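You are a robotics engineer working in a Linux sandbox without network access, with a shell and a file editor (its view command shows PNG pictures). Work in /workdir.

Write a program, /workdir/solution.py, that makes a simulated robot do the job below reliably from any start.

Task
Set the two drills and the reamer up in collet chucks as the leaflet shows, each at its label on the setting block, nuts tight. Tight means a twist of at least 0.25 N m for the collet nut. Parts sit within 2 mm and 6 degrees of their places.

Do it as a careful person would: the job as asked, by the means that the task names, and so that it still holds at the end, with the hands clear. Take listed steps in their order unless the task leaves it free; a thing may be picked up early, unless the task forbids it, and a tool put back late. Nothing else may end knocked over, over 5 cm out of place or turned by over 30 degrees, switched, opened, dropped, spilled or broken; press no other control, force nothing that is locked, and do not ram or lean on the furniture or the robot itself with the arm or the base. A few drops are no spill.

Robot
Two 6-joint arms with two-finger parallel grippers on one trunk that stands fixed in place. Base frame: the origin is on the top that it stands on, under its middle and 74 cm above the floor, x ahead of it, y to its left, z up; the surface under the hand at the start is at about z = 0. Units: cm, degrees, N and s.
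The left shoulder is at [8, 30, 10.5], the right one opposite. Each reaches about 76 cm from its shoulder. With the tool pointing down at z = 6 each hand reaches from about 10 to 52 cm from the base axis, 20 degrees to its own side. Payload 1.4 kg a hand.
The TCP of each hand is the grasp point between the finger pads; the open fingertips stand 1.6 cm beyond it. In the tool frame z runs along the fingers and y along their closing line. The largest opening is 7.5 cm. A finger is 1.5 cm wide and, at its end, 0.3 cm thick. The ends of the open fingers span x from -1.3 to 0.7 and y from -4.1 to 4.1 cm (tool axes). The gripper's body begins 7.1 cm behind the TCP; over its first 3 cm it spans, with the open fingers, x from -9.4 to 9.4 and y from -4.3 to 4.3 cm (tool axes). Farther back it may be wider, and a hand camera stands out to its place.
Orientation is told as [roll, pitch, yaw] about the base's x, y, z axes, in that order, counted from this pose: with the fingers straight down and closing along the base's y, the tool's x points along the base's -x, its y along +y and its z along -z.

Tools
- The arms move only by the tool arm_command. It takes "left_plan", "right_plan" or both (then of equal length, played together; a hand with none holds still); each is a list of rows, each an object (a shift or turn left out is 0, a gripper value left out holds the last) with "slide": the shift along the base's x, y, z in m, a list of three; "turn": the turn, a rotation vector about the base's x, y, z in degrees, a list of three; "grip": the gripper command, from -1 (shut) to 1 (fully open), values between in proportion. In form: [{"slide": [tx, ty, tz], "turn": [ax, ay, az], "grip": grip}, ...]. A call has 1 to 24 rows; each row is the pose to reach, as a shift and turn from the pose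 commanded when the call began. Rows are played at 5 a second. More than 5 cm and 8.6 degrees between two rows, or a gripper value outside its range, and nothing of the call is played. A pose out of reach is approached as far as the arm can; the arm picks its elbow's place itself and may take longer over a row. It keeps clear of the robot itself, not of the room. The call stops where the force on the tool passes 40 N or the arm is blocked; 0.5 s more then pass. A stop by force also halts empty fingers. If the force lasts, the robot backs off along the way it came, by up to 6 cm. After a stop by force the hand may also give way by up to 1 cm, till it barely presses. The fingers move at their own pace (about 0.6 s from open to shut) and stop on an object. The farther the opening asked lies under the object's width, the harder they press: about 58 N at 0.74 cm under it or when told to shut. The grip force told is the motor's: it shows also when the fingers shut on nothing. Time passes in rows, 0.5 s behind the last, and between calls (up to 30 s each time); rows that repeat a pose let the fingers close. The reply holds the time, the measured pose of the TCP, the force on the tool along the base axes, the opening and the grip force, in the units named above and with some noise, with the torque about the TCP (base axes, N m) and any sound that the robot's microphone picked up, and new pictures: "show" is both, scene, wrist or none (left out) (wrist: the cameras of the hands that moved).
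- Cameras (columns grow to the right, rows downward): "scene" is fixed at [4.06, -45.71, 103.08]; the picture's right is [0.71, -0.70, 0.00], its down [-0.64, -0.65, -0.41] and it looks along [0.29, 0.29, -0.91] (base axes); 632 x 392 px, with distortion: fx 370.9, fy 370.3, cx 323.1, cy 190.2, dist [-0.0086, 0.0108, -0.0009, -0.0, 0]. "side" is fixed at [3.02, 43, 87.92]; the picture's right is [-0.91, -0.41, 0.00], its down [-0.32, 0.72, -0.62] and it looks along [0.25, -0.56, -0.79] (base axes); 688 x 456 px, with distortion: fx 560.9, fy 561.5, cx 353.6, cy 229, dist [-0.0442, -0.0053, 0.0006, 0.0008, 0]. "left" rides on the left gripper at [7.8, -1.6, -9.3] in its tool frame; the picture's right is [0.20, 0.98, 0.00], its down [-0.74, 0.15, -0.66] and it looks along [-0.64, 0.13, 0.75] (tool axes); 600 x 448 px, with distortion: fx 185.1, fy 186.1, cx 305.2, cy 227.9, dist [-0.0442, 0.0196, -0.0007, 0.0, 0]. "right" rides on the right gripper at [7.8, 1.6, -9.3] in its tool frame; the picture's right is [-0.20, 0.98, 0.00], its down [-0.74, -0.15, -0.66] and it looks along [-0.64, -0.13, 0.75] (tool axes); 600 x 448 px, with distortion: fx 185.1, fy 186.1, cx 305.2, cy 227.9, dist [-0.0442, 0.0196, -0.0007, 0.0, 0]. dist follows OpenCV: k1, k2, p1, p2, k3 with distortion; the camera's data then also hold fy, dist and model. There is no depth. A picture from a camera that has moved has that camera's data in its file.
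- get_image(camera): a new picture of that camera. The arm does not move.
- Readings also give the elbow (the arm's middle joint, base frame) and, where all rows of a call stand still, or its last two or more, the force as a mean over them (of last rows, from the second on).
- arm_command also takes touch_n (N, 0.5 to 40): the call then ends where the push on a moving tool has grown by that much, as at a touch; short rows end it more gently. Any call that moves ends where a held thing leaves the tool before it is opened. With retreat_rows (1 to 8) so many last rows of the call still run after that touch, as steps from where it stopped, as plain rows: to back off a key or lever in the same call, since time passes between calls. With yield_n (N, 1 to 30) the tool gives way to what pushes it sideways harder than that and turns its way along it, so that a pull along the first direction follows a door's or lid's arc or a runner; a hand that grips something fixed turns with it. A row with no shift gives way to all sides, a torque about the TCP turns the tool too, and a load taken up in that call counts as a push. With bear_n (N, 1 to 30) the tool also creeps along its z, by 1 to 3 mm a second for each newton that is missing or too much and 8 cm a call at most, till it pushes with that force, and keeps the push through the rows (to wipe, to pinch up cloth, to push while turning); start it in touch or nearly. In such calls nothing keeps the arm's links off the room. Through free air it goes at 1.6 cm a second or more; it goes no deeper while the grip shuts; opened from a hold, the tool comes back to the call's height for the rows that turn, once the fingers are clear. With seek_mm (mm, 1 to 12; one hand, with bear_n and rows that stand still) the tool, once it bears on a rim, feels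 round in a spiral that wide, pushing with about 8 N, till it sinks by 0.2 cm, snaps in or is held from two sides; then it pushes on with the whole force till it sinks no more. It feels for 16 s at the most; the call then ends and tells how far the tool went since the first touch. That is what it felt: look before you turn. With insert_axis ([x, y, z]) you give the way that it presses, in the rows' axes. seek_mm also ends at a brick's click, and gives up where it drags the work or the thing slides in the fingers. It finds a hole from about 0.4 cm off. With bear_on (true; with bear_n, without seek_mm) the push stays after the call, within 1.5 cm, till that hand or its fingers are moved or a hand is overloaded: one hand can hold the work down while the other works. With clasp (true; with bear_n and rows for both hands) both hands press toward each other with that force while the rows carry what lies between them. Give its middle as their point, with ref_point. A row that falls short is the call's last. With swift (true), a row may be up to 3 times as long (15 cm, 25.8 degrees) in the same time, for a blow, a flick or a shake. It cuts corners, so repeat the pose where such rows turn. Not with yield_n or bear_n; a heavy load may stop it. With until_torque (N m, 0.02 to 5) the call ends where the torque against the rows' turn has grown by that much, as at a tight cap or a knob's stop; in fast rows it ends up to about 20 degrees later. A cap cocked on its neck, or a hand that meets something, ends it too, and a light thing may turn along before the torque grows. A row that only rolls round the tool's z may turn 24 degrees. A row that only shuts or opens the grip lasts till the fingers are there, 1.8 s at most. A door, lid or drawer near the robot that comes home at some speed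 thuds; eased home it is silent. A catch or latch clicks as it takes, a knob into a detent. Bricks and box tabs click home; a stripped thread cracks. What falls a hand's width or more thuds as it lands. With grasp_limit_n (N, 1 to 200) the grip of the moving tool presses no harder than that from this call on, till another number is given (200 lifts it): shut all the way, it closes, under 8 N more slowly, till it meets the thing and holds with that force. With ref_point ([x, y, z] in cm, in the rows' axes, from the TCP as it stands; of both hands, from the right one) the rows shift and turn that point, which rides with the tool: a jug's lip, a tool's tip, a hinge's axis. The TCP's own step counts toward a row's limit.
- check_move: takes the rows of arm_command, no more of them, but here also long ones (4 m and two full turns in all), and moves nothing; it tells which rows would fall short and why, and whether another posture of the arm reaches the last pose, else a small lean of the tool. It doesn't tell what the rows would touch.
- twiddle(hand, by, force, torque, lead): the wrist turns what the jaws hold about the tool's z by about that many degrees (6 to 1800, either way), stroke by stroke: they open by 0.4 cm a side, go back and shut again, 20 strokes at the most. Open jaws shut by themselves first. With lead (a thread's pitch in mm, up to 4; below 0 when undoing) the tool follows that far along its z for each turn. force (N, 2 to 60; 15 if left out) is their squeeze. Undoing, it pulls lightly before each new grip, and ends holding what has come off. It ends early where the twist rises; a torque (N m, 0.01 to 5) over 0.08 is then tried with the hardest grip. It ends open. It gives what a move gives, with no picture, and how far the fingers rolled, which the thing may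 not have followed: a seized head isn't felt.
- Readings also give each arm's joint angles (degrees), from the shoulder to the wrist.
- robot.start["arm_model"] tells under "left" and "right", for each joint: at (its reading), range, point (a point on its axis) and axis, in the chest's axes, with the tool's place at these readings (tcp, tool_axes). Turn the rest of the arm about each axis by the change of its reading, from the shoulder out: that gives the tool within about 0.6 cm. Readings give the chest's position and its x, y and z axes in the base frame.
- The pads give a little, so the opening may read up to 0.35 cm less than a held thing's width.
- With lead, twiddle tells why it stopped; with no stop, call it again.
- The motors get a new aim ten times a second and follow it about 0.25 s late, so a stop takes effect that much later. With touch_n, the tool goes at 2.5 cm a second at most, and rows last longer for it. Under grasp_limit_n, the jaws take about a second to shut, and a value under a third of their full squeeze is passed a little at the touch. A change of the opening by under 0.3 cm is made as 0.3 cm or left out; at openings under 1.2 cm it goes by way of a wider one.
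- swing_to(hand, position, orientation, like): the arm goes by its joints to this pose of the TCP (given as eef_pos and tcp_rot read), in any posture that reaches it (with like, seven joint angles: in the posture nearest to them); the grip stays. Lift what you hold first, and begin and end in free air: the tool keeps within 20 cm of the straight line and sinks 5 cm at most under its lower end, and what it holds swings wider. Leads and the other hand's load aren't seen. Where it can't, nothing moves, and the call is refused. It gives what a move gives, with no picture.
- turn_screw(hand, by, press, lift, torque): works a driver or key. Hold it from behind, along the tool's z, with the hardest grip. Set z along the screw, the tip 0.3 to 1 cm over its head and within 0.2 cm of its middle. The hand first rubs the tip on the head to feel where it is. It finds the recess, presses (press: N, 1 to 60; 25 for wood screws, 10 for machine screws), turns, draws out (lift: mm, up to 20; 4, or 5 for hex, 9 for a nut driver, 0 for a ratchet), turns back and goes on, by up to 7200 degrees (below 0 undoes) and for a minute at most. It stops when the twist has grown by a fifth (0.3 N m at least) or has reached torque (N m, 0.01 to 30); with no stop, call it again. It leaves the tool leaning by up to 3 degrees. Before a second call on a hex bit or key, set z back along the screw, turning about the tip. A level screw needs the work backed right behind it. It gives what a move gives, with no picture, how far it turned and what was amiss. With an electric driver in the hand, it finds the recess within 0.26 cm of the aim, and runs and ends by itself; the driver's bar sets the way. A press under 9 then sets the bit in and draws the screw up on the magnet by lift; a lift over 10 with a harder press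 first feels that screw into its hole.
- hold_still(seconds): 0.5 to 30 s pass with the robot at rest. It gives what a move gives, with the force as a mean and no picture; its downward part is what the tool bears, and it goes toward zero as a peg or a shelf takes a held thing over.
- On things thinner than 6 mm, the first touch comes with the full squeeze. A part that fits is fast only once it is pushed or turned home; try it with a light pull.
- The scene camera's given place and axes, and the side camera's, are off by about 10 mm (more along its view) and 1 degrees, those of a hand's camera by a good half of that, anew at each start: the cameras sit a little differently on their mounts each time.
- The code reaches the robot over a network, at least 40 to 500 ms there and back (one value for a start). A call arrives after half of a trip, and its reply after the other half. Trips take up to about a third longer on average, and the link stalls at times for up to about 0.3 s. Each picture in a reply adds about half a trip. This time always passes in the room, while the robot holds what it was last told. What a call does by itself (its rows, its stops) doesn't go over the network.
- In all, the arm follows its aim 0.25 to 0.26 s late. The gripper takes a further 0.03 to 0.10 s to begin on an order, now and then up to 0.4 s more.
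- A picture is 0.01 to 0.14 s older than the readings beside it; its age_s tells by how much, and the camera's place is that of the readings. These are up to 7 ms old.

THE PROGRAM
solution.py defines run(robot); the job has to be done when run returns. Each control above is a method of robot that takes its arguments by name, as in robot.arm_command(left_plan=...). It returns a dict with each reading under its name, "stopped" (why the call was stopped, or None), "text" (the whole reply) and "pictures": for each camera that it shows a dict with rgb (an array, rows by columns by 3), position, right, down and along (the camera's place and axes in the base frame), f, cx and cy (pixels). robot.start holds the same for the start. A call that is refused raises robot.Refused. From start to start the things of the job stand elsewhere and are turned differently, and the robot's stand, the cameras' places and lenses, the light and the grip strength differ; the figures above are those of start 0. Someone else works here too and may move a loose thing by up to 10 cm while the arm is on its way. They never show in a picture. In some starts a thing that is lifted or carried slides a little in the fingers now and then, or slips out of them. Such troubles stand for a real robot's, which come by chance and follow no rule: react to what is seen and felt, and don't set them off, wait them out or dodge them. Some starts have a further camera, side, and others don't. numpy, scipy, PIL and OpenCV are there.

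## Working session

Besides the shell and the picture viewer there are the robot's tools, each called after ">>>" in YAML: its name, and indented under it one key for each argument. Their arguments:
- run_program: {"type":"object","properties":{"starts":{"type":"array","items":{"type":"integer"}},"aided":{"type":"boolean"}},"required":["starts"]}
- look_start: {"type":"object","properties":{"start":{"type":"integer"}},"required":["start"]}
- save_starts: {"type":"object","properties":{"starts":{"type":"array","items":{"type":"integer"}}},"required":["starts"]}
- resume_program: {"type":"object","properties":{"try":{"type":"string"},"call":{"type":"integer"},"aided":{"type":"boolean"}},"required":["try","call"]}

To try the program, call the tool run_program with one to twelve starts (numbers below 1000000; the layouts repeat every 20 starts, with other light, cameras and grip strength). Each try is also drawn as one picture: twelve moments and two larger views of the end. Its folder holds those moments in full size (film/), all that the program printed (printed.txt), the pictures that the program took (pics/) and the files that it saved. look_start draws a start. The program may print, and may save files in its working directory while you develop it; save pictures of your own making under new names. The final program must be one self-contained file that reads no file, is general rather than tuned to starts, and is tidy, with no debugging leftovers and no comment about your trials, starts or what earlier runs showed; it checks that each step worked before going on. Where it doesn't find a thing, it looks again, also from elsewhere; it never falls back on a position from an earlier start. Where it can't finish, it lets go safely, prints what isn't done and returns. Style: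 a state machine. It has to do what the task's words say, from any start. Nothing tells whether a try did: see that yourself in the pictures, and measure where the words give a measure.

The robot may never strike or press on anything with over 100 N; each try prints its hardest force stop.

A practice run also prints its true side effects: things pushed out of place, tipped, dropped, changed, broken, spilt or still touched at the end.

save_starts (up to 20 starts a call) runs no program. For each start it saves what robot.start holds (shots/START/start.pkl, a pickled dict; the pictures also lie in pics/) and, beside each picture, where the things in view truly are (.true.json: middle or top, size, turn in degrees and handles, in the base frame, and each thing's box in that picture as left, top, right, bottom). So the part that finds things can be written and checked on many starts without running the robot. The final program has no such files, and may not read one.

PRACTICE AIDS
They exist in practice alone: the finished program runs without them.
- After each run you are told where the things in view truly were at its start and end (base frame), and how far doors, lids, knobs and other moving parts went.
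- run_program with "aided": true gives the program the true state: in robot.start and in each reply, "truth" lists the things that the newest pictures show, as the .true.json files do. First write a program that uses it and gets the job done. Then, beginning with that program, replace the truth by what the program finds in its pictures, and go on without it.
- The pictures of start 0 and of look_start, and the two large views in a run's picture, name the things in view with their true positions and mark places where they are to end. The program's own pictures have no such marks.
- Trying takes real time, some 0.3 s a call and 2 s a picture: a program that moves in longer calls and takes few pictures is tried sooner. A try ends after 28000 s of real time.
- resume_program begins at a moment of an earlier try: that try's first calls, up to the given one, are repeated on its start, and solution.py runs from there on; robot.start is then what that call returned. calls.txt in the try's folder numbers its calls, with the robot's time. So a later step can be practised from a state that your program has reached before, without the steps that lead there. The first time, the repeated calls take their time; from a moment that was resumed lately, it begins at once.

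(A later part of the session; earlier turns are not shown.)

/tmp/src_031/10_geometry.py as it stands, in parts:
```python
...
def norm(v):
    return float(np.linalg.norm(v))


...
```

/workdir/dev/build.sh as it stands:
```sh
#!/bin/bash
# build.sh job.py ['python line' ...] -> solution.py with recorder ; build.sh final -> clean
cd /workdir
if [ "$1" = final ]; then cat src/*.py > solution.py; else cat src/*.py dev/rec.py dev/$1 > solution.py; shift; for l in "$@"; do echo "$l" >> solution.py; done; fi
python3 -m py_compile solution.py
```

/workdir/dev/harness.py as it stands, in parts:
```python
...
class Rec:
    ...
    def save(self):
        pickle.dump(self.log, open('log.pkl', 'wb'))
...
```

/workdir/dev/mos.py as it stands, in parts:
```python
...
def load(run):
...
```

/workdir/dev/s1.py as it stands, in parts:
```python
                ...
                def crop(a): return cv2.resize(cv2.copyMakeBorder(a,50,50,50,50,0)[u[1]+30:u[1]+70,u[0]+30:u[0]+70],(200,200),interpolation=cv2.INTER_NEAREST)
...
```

>>> run_program:
  starts: [1000,1001,1002,1003,1004,1005,1006,1007,1008,1009]
  aided: false

```text
start 1000: the program ran to its end; ended at 1393 s after 421 calls; force stops 0; side effects: none; picture: runs/031_start1000/film.png
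truly, at the start (base frame, cm): collet chuck middle [46.1, 18.6, 5.1], turned -111.0 degrees; large collet middle [19.3, -49.2, 1.8], turned 59.0 degrees; spot drill middle [43.9, -54.8, 5.7], turned -80.0 degrees; collet chuck middle [52.5, 0.5, 2.4], turned 78.0 degrees; small collet middle [19.4, -56.2, 1.8], turned 115.0 degrees; twist drill middle [41.8, -42.6, 5.7], turned -80.0 degrees; collet chuck middle [37.5, -6.8, 2.4], turned 38.0 degrees; medium collet middle [13.9, -41.8, 1.8], turned -141.0 degrees; reamer middle [42.9, -48.7, 5.7], turned -80.0 degrees; collet nut middle [12.4, 9.1, 1.3], turned 178.0 degrees; collet nut middle [26.6, 11.8, 1.3], turned -85.0 degrees; collet nut middle [14.7, -4.7, 1.3], turned 28.0 degrees; chuck stand middle [43.3, 11.4, 2.3], turned -111.0 degrees; drill stand middle [39.9, -49.2, 1.7], turned -80.0 degrees; safety goggles middle [64.0, 35.0, 3.7], turned -70.0 degrees; notebook middle [61.0, -68.0, 0.7], turned -102.0 degrees
truly, at the end (base frame, cm): collet chuck middle [31.0, -18.0, 5.3], turned -92.0 degrees; large collet middle [31.0, -9.5, 9.2], turned 157.0 degrees; spot drill middle [31.0, -9.5, 11.7], turned -14.0 degrees; collet chuck middle [31.0, -9.5, 5.3], turned 88.0 degrees; small collet middle [31.0, -18.0, 9.2], turned -161.0 degrees; twist drill middle [31.0, -18.0, 11.7], turned -40.0 degrees; collet chuck middle [31.0, -26.5, 5.3], turned 88.0 degrees; medium collet middle [31.0, -26.5, 9.2], turned -74.0 degrees; reamer middle [31.0, -26.5, 11.7], turned -62.0 degrees; collet nut middle [31.0, -26.5, 10.0], turned 88.0 degrees; collet nut middle [31.0, -9.5, 10.0], turned -120.0 degrees; collet nut middle [31.0, -18.0, 10.0], turned -45.0 degrees; drill stand middle [39.9, -49.2,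 1.7], turned -80.0 degrees
grasp: the chuck is not where it was
approach: the medium collet is not where it was

start 1001: the program ran to its end; ended at 872 s after 317 calls; force stops 0; side effects: none; picture: runs/031_start1001/film.png
truly, at the start (base frame, cm): collet chuck middle [44.8, 30.8, 4.5], turned 89.0 degrees; large collet middle [26.6, -44.7, 1.8], turned 48.0 degrees; spot drill middle [46.5, -48.7, 5.7], turned -71.0 degrees; collet chuck middle [49.9, 14.1, 4.5], turned -115.0 degrees; small collet middle [18.5, -56.4, 1.8], turned -85.0 degrees; twist drill middle [42.5, -37.0, 5.7], turned -71.0 degrees; collet chuck middle [39.0, 4.2, 5.1], turned -90.0 degrees; medium collet middle [24.5, -35.9, 1.8], turned -168.0 degrees; reamer middle [44.5, -42.8, 5.7], turned -71.0 degrees; collet nut middle [20.3, 21.2, 1.3], turned -146.0 degrees; collet nut middle [26.6, 13.7, 1.3], turned -179.0 degrees; collet nut middle [22.8, 6.1, 1.3], turned -73.0 degrees; drill stand middle [41.6, -43.8, 1.7], turned -71.0 degrees; chuck stand middle [39.0, 12.0, 2.3], turned -90.0 degrees; safety goggles middle [64.0, 35.0, 3.7], turned -70.0 degrees; notebook middle [61.0, -68.0, 0.7], turned -102.0 degrees
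truly, at the end (base frame, cm): collet chuck middle [31.0, -9.5, 5.3], turned 88.0 degrees; large collet middle [31.0, -9.5, 9.2], turned 112.0 degrees; spot drill middle [31.0, -9.5, 11.7], turned -2.0 degrees; collet chuck middle [31.0, -18.0, 5.3], turned -92.0 degrees; small collet middle [31.0, -18.0, 9.2], turned -2.0 degrees; twist drill middle [31.0, -18.0, 11.7], turned -32.0 degrees; collet chuck middle [31.0, -26.5, 5.3], turned -92.0 degrees; medium collet middle [31.0, -26.5, 9.2], turned -153.0 degrees; reamer middle [31.0, -26.5, 11.7], turned -34.0 degrees; collet nut middle [31.0, -9.5, 10.0], turned 131.0 degrees; collet nut middle [31.0, -18.0, 10.0], turned 123.0 degrees; collet nut middle [31.0, -26.5, 10.0], turned -147.0 degrees; drill stand middle [41.6, -43.8, 1.7], turned -71.0 degrees
approach: the nut is not where it was

start 1002: the program ran to its end; ended at 938 s after 357 calls; force stops 0; side effects: none; picture: runs/031_start1002/film.png
truly, at the start (base frame, cm): collet chuck middle [32.3, 14.4, 4.5], turned -1.0 degrees; large collet middle [55.5, -52.0, 1.8], turned 28.0 degrees; spot drill middle [71.7, -26.0, 5.7], turned -32.0 degrees; collet chuck middle [24.5, 4.5, 5.1], turned -39.0 degrees; small collet middle [58.0, -39.8, 1.8], turned -7.0 degrees; twist drill middle [61.2, -19.5, 5.7], turned -32.0 degrees; collet chuck middle [37.1, 7.5, 4.5], turned -135.0 degrees; medium collet middle [51.7, -46.5, 1.8], turned -126.0 degrees; reamer middle [66.4, -22.7, 5.7], turned -32.0 degrees; collet nut middle [9.8, 14.1, 1.3], turned 23.0 degrees; collet nut middle [17.3, -14.4, 1.3], turned -158.0 degrees; collet nut middle [20.6, -4.9, 1.3], turned -159.0 degrees; safety goggles middle [27.6, 41.7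, 3.7], turned -25.0 degrees; drill stand middle [64.9, -25.3, 1.7], turned -32.0 degrees; chuck stand middle [24.5, 4.5, 2.3], turned -39.0 degrees; leaflet middle [65.1, 3.9, 13.3], turned -46.0 degrees
truly, at the end (base frame, cm): collet chuck middle [41.8, -19.1, 5.3], turned -45.0 degrees; large collet middle [35.7, -13.1, 9.2], turned 73.0 degrees; spot drill middle [35.7, -13.1, 11.7], turned -28.0 degrees; collet chuck middle [47.8, -25.1, 5.3], turned -47.0 degrees; small collet middle [41.8, -19.1, 9.2], turned 5.0 degrees; twist drill middle [41.8, -19.1, 11.7], turned -13.0 degrees; collet chuck middle [35.7, -13.1, 5.3], turned 134.0 degrees; medium collet middle [47.8, -25.1, 9.2], turned -107.0 degrees; reamer middle [47.8, -25.1, 11.7], turned -74.0 degrees; collet nut middle [41.8, -19.1, 10.0], turned -95.0 degrees; collet nut middle [35.7, -13.1, 10.0], turned 43.0 degrees; collet nut middle [47.8, -25.1, 10.0], turned 122.0 degrees; safety goggles middle [27.6, 41.7, 3.7], turned -25.0 degrees

start 1003: the program ran to its end; ended at 979 s after 310 calls; force stops 0; side effects: none; picture: runs/031_start1003/film.png
truly, at the start (base frame, cm): collet chuck middle [32.3, 18.6, 4.5], turned 149.0 degrees; large collet middle [20.4, -56.0, 1.8], turned -40.0 degrees; spot drill middle [40.8, -64.2, 5.7], turned -106.0 degrees; collet chuck middle [25.0, 3.0, 2.1], turned -96.0 degrees; small collet middle [14.6, -60.1, 1.8], turned -23.0 degrees; twist drill middle [44.2, -52.3, 5.7], turned -106.0 degrees; collet chuck middle [46.6, -11.2, 4.5], turned 88.0 degrees; medium collet middle [26.7, -43.1, 1.8], turned 127.0 degrees; reamer middle [42.5, -58.3, 5.7], turned -106.0 degrees; collet nut middle [20.2, 8.9, 1.3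], turned 92.0 degrees; collet nut middle [10.6, 0.2, 1.3], turned -1.0 degrees; collet nut middle [15.5, -13.7, 1.3], turned 109.0 degrees; drill stand middle [39.6, -57.5, 1.7], turned -106.0 degrees; safety goggles middle [64.0, 25.0, 3.7], turned -70.0 degrees; chuck stand middle [37.9, 0.1, 2.3], turned -91.0 degrees; leaflet middle [61.6, -23.4, 13.3], turned -89.0 degrees
truly, at the end (base frame, cm): collet chuck middle [31.0, -19.5, 5.3], turned 88.0 degrees; large collet middle [31.0, -19.5, 9.2], turned 40.0 degrees; spot drill middle [31.0, -19.5, 11.7], turned -32.0 degrees; collet chuck middle [31.0, -36.5, 5.3], turned 88.0 degrees; small collet middle [31.0, -28.0, 9.2], turned 56.0 degrees; twist drill middle [31.0, -28.0, 11.7], turned -69.0 degrees; collet chuck middle [31.0, -28.0, 5.3], turned 88.0 degrees; medium collet middle [31.0, -36.5, 9.2], turned -176.0 degrees; reamer middle [31.0, -36.5, 11.7], turned -92.0 degrees; collet nut middle [31.0, -36.5, 10.0], turned -24.0 degrees; collet nut middle [31.0, -19.5, 10.0], turned -148.0 degrees; collet nut middle [31.0, -28.0, 10.0], turned 62.0 degrees; drill stand middle [39.6, -57.5, 1.7], turned -106.0 degrees

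start 1004: the program ran to its end; ended at 917 s after 346 calls; force stops 0; side effects: none; picture: runs/031_start1004/film.png
truly, at the start (base frame, cm): collet chuck middle [44.9, 24.7, 4.5], turned 87.0 degrees; large collet middle [11.7, -47.6, 1.8], turned 165.0 degrees; spot drill middle [37.0, -53.2, 5.7], turned -90.0 degrees; collet chuck middle [40.3, 6.4, 5.1], turned -95.0 degrees; small collet middle [29.2, -60.4, 1.8], turned -87.0 degrees; twist drill middle [37.0, -40.8, 5.7], turned -90.0 degrees; collet chuck middle [39.6, -1.3, 5.1], turned -95.0 degrees; medium collet middle [24.4, -38.2, 1.8], turned 105.0 degrees; reamer middle [37.0, -47.0, 5.7], turned -90.0 degrees; collet nut middle [31.2, 17.3, 1.3], turned -118.0 degrees; collet nut middle [22.5, 18.0, 1.3], turned 98.0 degrees; collet nut middle [26.5, 4.0, 1.3], turned 129.0 degrees; drill stand middle [34.0, -47.0, 1.7], turned -90.0 degrees; safety goggles middle [64.0, 35.0, 3.7], turned -70.0 degrees; chuck stand middle [40.3, 6.4, 2.3], turned -95.0 degrees; leaflet middle [60.6, -25.7, 13.3], turned -89.0 degrees
truly, at the end (base frame, cm): collet chuck middle [31.0, -9.5, 5.3], turned 88.0 degrees; large collet middle [31.0, -9.5, 9.2], turned -163.0 degrees; spot drill middle [31.0, -9.5, 11.7], turned -11.0 degrees; collet chuck middle [31.0, -18.0, 5.3], turned -92.0 degrees; small collet middle [31.0, -18.0, 9.2], turned 12.0 degrees; twist drill middle [31.0, -18.0, 11.7], turned -55.0 degrees; collet chuck middle [31.0, -26.5, 5.3], turned -92.0 degrees; reamer middle [31.0, -26.5, 11.7], turned -70.0 degrees; collet nut middle [31.0, -9.5, 10.0], turned -153.0 degrees; collet nut middle [31.0, -18.0, 10.0], turned 56.0 degrees; collet nut middle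 [31.0, -26.5, 10.0], turned 54.0 degrees; drill stand middle [34.0, -47.0, 1.7], turned -90.0 degrees
carry: the large collet has slipped out of the fingers
approach: the nut is not where it was

start 1005: the program ran to its end; ended at 996 s after 340 calls; force stops 0; side effects: none; picture: runs/031_start1005/film.png
truly, at the start (base frame, cm): collet chuck middle [51.2, 11.3, 4.5], turned 167.0 degrees; large collet middle [30.0, -46.4, 2.2], turned -108.0 degrees; spot drill middle [33.9, -54.2, 5.7], turned -108.0 degrees; collet chuck middle [21.6, 4.9, 2.1], turned 85.0 degrees; small collet middle [13.0, -56.4, 1.8], turned 90.0 degrees; twist drill middle [37.6, -42.4, 5.7], turned -108.0 degrees; collet chuck middle [41.1, -16.7, 4.5], turned 34.0 degrees; medium collet middle [16.4, -33.0, 1.8], turned -31.0 degrees; reamer middle [35.7, -48.3, 5.7], turned -108.0 degrees; collet nut middle [17.0, 20.4, 1.3], turned 30.0 degrees; collet nut middle [15.8, 9.3, 1.3], turned 161.0 degrees; collet nut middle [15.2, -0.6, 1.3], turned 55.0 degrees; drill stand middle [32.9, -47.4, 1.7], turned -108.0 degrees; safety goggles middle [59.0, 30.0, 3.7], turned -70.0 degrees; chuck stand middle [33.8, 9.5, 2.3], turned -94.0 degrees; leaflet middle [58.6, -30.3, 13.3], turned -83.0 degrees
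truly, at the end (base frame, cm): collet chuck middle [26.0, -23.0, 5.3], turned 88.0 degrees; large collet middle [26.0, -14.5, 9.2], turned -45.0 degrees; spot drill middle [26.0, -14.5, 11.7], turned -29.0 degrees; collet chuck middle [26.0, -14.5, 5.3], turned -92.0 degrees; small collet middle [26.0, -23.0, 9.2], turned -176.0 degrees; twist drill middle [26.0, -23.0, 11.7], turned -74.0 degrees; collet chuck middle [26.0, -31.5, 5.3], turned 88.0 degrees; medium collet middle [26.0, -31.5, 9.2], turned -73.0 degrees; reamer middle [26.0, -31.5, 11.7], turned -84.0 degrees; collet nut middle [26.0, -14.5, 10.0], turned -21.0 degrees; collet nut middle [26.0, -23.0, 10.0], turned 76.0 degrees; collet nut middle [26.0, -31.5, 10.0], turned -39.0 degrees; drill stand middle [32.9, -47.4, 1.7], turned -108.0 degrees
approach: the chuck is not where it was

start 1006: the program ran to its end; ended at 895 s after 307 calls; force stops 0; side effects: none; picture: runs/031_start1006/film.png
truly, at the start (base frame, cm): collet chuck middle [36.5, 5.7, 4.5], turned 62.0 degrees; large collet middle [27.6, -60.2, 1.8], turned 174.0 degrees; spot drill middle [41.3, -57.5, 5.7], turned -113.0 degrees; collet chuck middle [46.6, 4.0, 5.1], turned -92.0 degrees; small collet middle [20.4, -62.6, 1.8], turned -20.0 degrees; twist drill middle [46.1, -46.1, 5.7], turned -113.0 degrees; collet chuck middle [46.3, -3.7, 5.1], turned -92.0 degrees; medium collet middle [19.7, -32.2, 1.8], turned 136.0 degrees; reamer middle [43.7, -51.8, 5.7], turned -113.0 degrees; collet nut middle [16.3, 19.7, 1.3], turned 11.0 degrees; collet nut middle [14.7, -4.0, 1.3], turned -156.0 degrees; collet nut middle [29.6, -8.6, 1.3], turned -83.0 degrees; safety goggles middle [64.0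, 25.0, 3.7], turned -70.0 degrees; drill stand middle [40.9, -50.6, 1.7], turned -113.0 degrees; leaflet middle [65.3, -31.1, 13.3], turned -91.0 degrees; chuck stand middle [46.6, 4.0, 2.3], turned -92.0 degrees
truly, at the end (base frame, cm): collet chuck middle [31.0, -19.5, 5.3], turned 88.0 degrees; large collet middle [31.0, -19.5, 9.2], turned -103.0 degrees; spot drill middle [31.0, -19.5, 11.7], turned -47.0 degrees; collet chuck middle [31.0, -28.0, 5.3], turned -92.0 degrees; small collet middle [31.0, -28.0, 9.2], turned 44.0 degrees; twist drill middle [31.0, -28.0, 11.7], turned -79.0 degrees; collet chuck middle [31.0, -36.5, 5.3], turned -92.0 degrees; medium collet middle [31.0, -36.5, 9.2], turned 175.0 degrees; reamer middle [31.0, -36.5, 11.7], turned -104.0 degrees; collet nut middle [31.0, -28.0, 10.0], turned -79.0 degrees; collet nut middle [31.0, -36.5, 10.0], turned 91.0 degrees; collet nut middle [31.0, -19.5, 10.0], turned -155.0 degrees; drill stand middle [40.9, -50.6, 1.7], turned -113.0 degrees
lift: the chuck has slipped out of the fingers

start 1007: the program ran to its end; ended at 971 s after 331 calls; force stops 0; side effects: none; picture: runs/031_start1007/film.png
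truly, at the start (base frame, cm): collet chuck middle [38.6, 19.9, 4.5], turned -51.0 degrees; large collet middle [18.0, -56.3, 1.8], turned 56.0 degrees; spot drill middle [44.4, -55.1, 5.7], turned -79.0 degrees; collet chuck middle [32.7, 6.9, 2.4], turned -116.0 degrees; small collet middle [38.6, -65.3, 1.8], turned -10.0 degrees; twist drill middle [42.2, -42.9, 5.7], turned -79.0 degrees; collet chuck middle [40.0, -6.8, 5.1], turned -113.0 degrees; medium collet middle [26.0, -42.3, 1.8], turned 179.0 degrees; reamer middle [43.3, -49.0, 5.7], turned -79.0 degrees; collet nut middle [24.1, 11.2, 1.3], turned -118.0 degrees; collet nut middle [15.9, 0.2, 1.3], turned 42.0 degrees; collet nut middle [28.1, -6.1, 1.3], turned 97.0 degrees; drill stand middle [40.3, -49.6, 1.7], turned -79.0 degrees; safety goggles middle [64.0, 25.0, 3.7], turned -70.0 degrees; chuck stand middle [43.0, 0.3, 2.3], turned -113.0 degrees; leaflet middle [62.0, -35.5, 13.3], turned -94.0 degrees
truly, at the end (base frame, cm): collet chuck middle [31.0, -19.5, 5.3], turned -92.0 degrees; large collet middle [31.0, -19.5, 9.2], turned 137.0 degrees; spot drill middle [31.0, -19.5, 11.7], turned -19.0 degrees; collet chuck middle [31.0, -36.5, 5.3], turned 88.0 degrees; small collet middle [31.0, -28.0, 9.2], turned 40.0 degrees; twist drill middle [31.0, -28.0, 11.7], turned -66.0 degrees; collet chuck middle [31.0, -28.0, 5.3], turned -92.0 degrees; medium collet middle [31.0, -36.5, 9.2], turned -92.0 degrees; reamer middle [31.0, -36.5, 11.7], turned -84.0 degrees; collet nut middle [31.0, -19.5, 10.0], turned -177.0 degrees; collet nut middle [31.0, -28.0, 10.0], turned -42.0 degrees; collet nut middle [31.0, -36.5, 10.0], turned 15.0 degrees; drill stand middle [40.3, -49.6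, 1.7], turned -80.0 degrees
approach: the nut is not where it was

start 1008: the program ran to its end; ended at 1071 s after 347 calls; force stops 0; side effects: none; picture: runs/031_start1008/film.png
truly, at the start (base frame, cm): collet chuck middle [58.6, 16.2, 4.5], turned 19.0 degrees; large collet middle [30.8, -46.0, 1.8], turned -153.0 degrees; spot drill middle [43.4, -49.9, 5.7], turned -99.0 degrees; collet chuck middle [37.1, 11.8, 5.1], turned -95.0 degrees; small collet middle [39.9, -60.0, 1.8], turned -97.0 degrees; twist drill middle [45.4, -37.6, 5.7], turned -99.0 degrees; collet chuck middle [40.2, -7.0, 4.5], turned 49.0 degrees; medium collet middle [26.9, -34.9, 1.8], turned 178.0 degrees; reamer middle [44.4, -43.7, 5.7], turned -99.0 degrees; collet nut middle [25.0, 25.1, 1.3], turned -81.0 degrees; collet nut middle [17.9, 2.1, 1.3], turned -140.0 degrees; collet nut middle [18.2, -8.8, 1.3], turned 173.0 degrees; drill stand middle [41.4, -43.3, 1.7], turned -99.0 degrees; chuck stand middle [37.1, 11.8, 2.3], turned -95.0 degrees; safety goggles middle [64.0, 35.0, 3.7], turned -70.0 degrees; notebook middle [61.0, -68.0, 0.7], turned -102.0 degrees
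truly, at the end (base frame, cm): collet chuck middle [31.0, -9.5, 5.3], turned 88.0 degrees; large collet middle [31.0, -9.5, 9.2], turned -81.0 degrees; spot drill middle [31.0, -9.5, 11.7], turned -34.0 degrees; collet chuck middle [31.0, -18.0, 5.3], turned -92.0 degrees; small collet middle [31.0, -18.0, 9.2], turned -35.0 degrees; twist drill middle [31.0, -18.0, 11.7], turned -59.0 degrees; collet chuck middle [31.0, -26.5, 5.3], turned 88.0 degrees; medium collet middle [31.0, -26.6, 9.2], turned -108.0 degrees; reamer middle [31.0, -26.6, 11.7], turned -85.0 degrees; collet nut middle [31.0, -9.5, 10.0], turned -174.0 degrees; collet nut middle [31.0, -26.5, 10.0], turned 144.0 degrees; collet nut middle [31.0, -18.0, 10.0], turned 110.0 degrees; drill stand middle [41.4, -43.3, 1.7], turned -99.0 degrees
approach: the chuck is not where it was
approach: the chuck is not where it was

start 1009: the program ran to its end; ended at 913 s after 296 calls; force stops 0; side effects: none; picture: runs/031_start1009/film.png
truly, at the start (base frame, cm): collet chuck middle [26.3, 29.8, 4.5], turned 116.0 degrees; large collet middle [21.2, -53.6, 1.8], turned 9.0 degrees; spot drill middle [35.5, -56.9, 5.7], turned -92.0 degrees; collet chuck middle [25.5, 14.4, 4.5], turned 173.0 degrees; small collet middle [22.3, -47.6, 1.8], turned 102.0 degrees; twist drill middle [36.0, -44.5, 5.7], turned -92.0 degrees; collet chuck middle [39.7, -4.6, 5.1], turned -75.0 degrees; medium collet middle [26.4, -41.9, 1.8], turned -93.0 degrees; reamer middle [35.7, -50.7, 5.7], turned -92.0 degrees; collet nut middle [16.8, 18.3, 1.3], turned -14.0 degrees; collet nut middle [20.9, -5.6, 1.3], turned 4.0 degrees; collet nut middle [27.1, -3.1, 1.3], turned 3.0 degrees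; drill stand middle [32.7, -50.6, 1.7], turned -92.0 degrees; safety goggles middle [59.0, 30.0, 3.7], turned -70.0 degrees; chuck stand middle [37.7, 2.9, 2.3], turned -75.0 degrees; leaflet middle [60.9, -28.5, 13.3], turned -90.0 degrees
truly, at the end (base frame, cm): collet chuck middle [26.0, -14.5, 5.3], turned 88.0 degrees; spot drill middle [26.0, -14.5, 11.7], turned -13.0 degrees; collet chuck middle [26.0, -31.5, 5.3], turned 88.0 degrees; small collet middle [26.0, -23.0, 9.2], turned 178.0 degrees; twist drill middle [26.0, -23.0, 11.7], turned -41.0 degrees; collet chuck middle [26.0, -23.0, 5.3], turned -92.0 degrees; medium collet middle [26.0, -31.5, 9.2], turned -80.0 degrees; reamer middle [26.0, -31.5, 11.7], turned -65.0 degrees; collet nut middle [26.0, -31.5, 10.0], turned -113.0 degrees; collet nut middle [26.0, -14.5, 10.0], turned -23.0 degrees; collet nut middle [26.0, -23.0, 10.0], turned -45.0 degrees; drill stand middle [32.7, -50.6, 1.7], turned -92.0 degrees
```

View /workdir/runs/031_start1004/film.png

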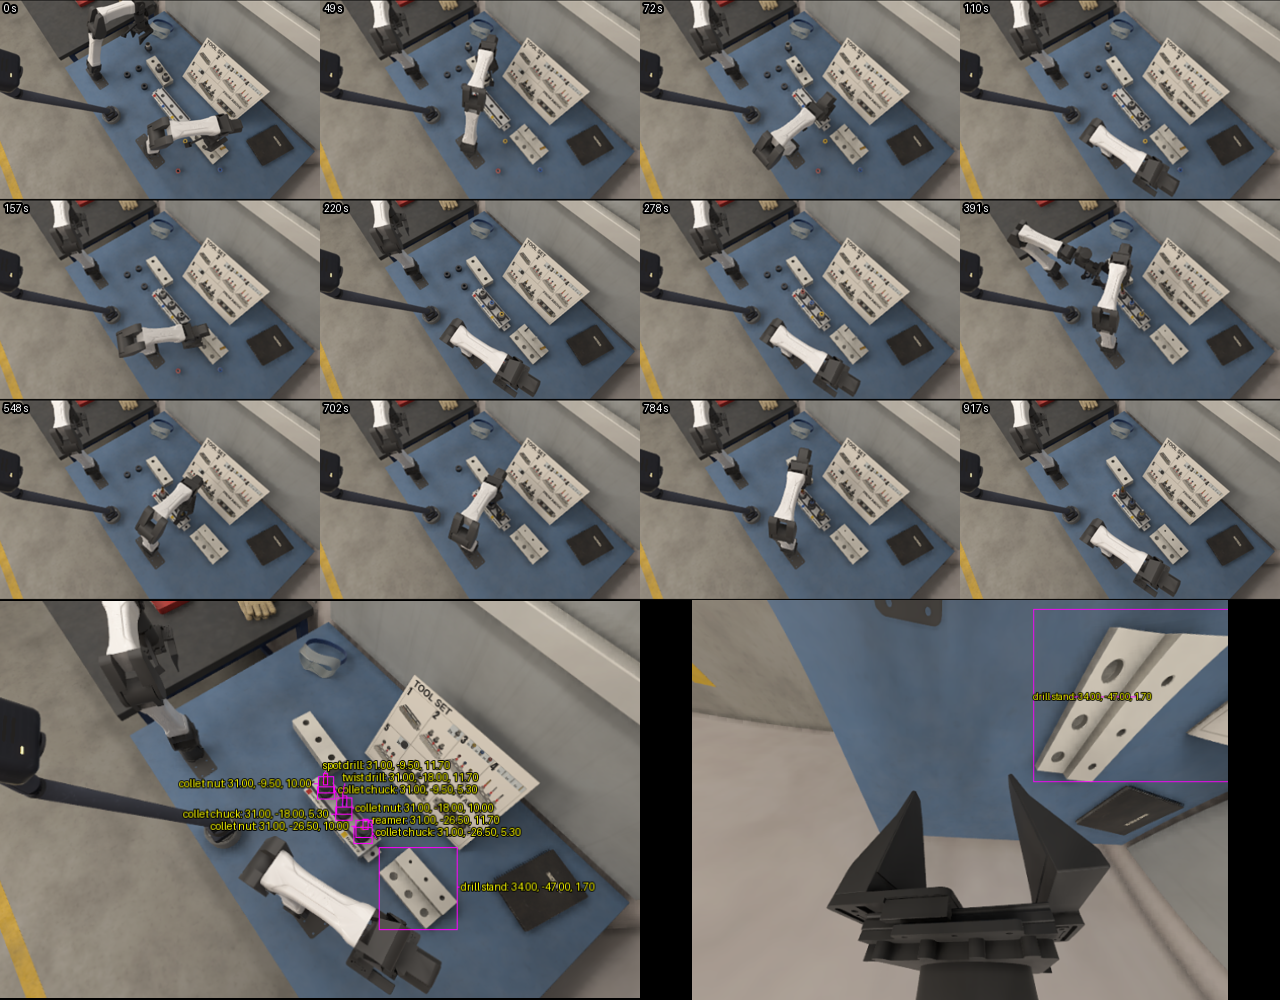

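```bash
cd /workdir; cp solution.py /workdir/dev/solution_031.txt; ls runs/031_start1004 runs/031_start1004/film; ls runs/031_start1004/pics | tail -12; tail -12 runs/031_start1004/calls.txt | cut -c1-200; du -sh runs; df -h /workdir | tail -1
```

```text
runs/031_start1004:
calls.txt
film
film.png
pics
printed.txt
solution.py

runs/031_start1004/film:
00_0s.png
01_49s.png
02_72s.png
03_110s.png
04_157s.png
05_220s.png
06_278s.png
07_391s.png
08_548s.png
09_702s.png
10_784s.png
11_917s.png
358_right.json
358_right.png
360_right.json
360_right.png
361_right.json
361_right.png
363_right.json
363_right.png
364_right.json
364_right.png
395_right.json
395_right.png
335 888.3 s arm_command
336 893.3 s arm_command
337 898.7 s arm_command
338 901.7 s arm_command
339 903.1 s arm_command
340 904.5 s arm_command
341 905.9 s arm_command
342 907.3 s arm_command
343 908.6 s arm_command
344 910.0 s arm_command
345 911.6 s arm_command
346 916.6 s arm_command
16G	runs
/dev/vda        252G   17G   65G  21% /
```

```bash
cd /workdir; cat > dev/fin.py <<'EOF'
# fin.py RUN... : for each run a row of close-ups of the setting block from the last hand pictures that show it well
import sys,glob,json,os,numpy as np
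from PIL import Image,ImageDraw
rows=[]
for run in sys.argv[1:]:
    run,xy=run.split(':'); c=np.array([*map(float,xy.split(',')),9.0])
    picks=[]
    for f in sorted(glob.glob('/workdir/runs/%s/pics/*.json'%run)):
        if 'true' in f: continue
        d=json.load(open(f)); p=np.array(d['position']); v=c-p
        z=v@d['along']
        if z<4 or np.linalg.norm(v)>32: continue
        u=d['cx']+d['f']*(v@d['right'])/z if 'f' in d else d['cx']+d['fx']*(v@d['right'])/z
        w=d['cy']+d.get('f',d.get('fx'))*(v@d['down'])/z
        if 60<u<540 and 60<w<400: picks.append((f,u,w,z))
    picks=[picks[i] for i in np.linspace(len(picks)*0.45,len(picks)-1,6).astype(int)]
    row=Image.new('RGB',(6*260,260))
    for i,(f,u,w,z) in enumerate(picks):
        h=185*9/z; im=Image.open(f[:-5]+'.png').crop((u-h,w-h,u+h,w+h)).resize((260,260),Image.LANCZOS)
        ImageDraw.Draw(im).text((2,2),run[4:]+' '+os.path.basename(f)[:-5],fill='yellow'); row.paste(im,(i*260,0))
    rows.append(row)
o=Image.new('RGB',(6*260,260*len(rows)))
for i,r in enumerate(rows): o.paste(r,(0,260*i))
o.save('/workdir/v/o.png')
EOF
python3 dev/fin.py 031_start1004:31,-26.5 031_start1009:26,-14.5 031_start1009:26,-23
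```

```text
(no output)
```

View /workdir/v/o.png

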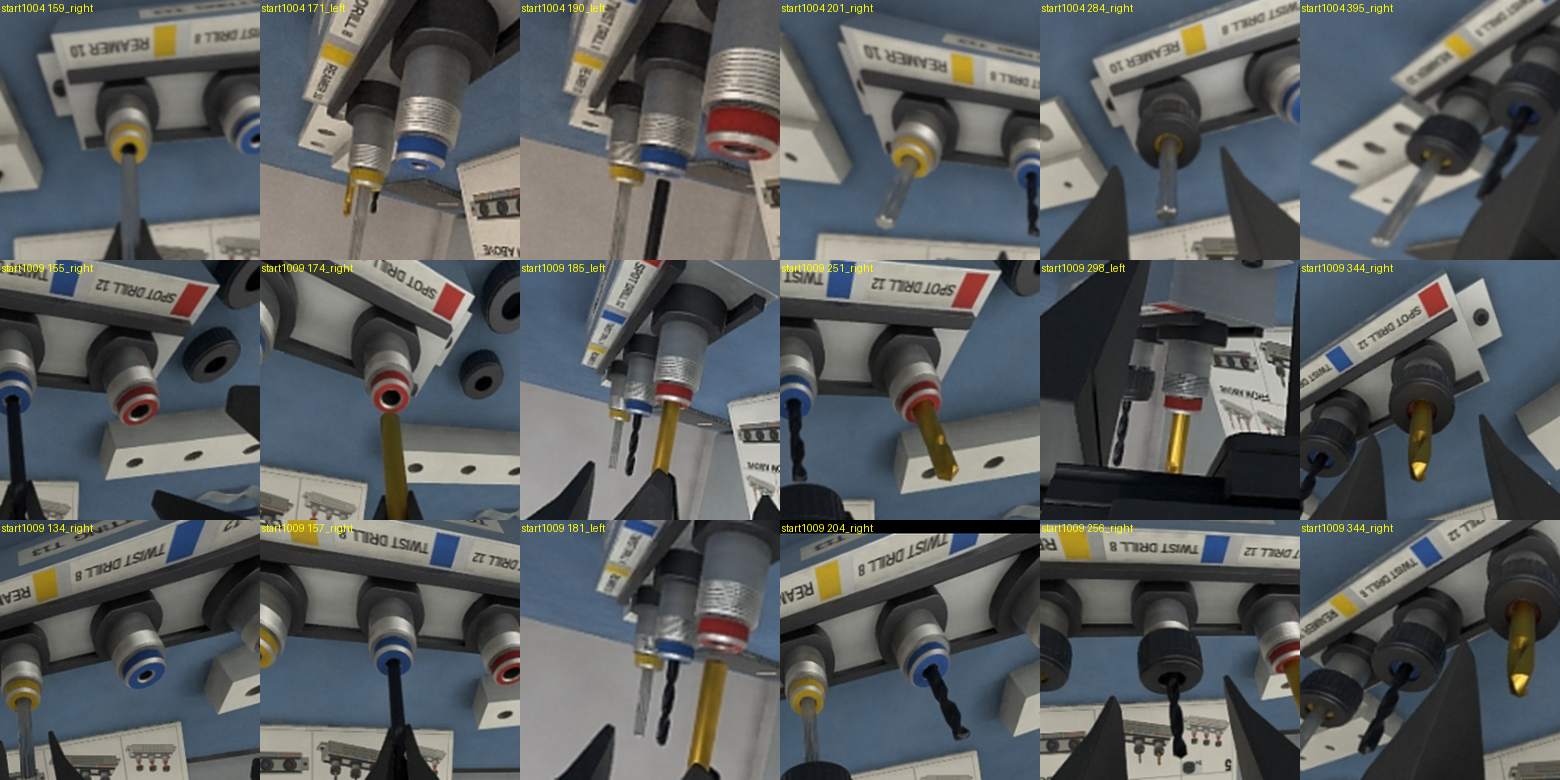

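```bash
cd /workdir; dev/build.sh job.py "LIMIT=lambda job: last()['time']>3000 or job.setbacks>=10"
```

```text
(no output)
```

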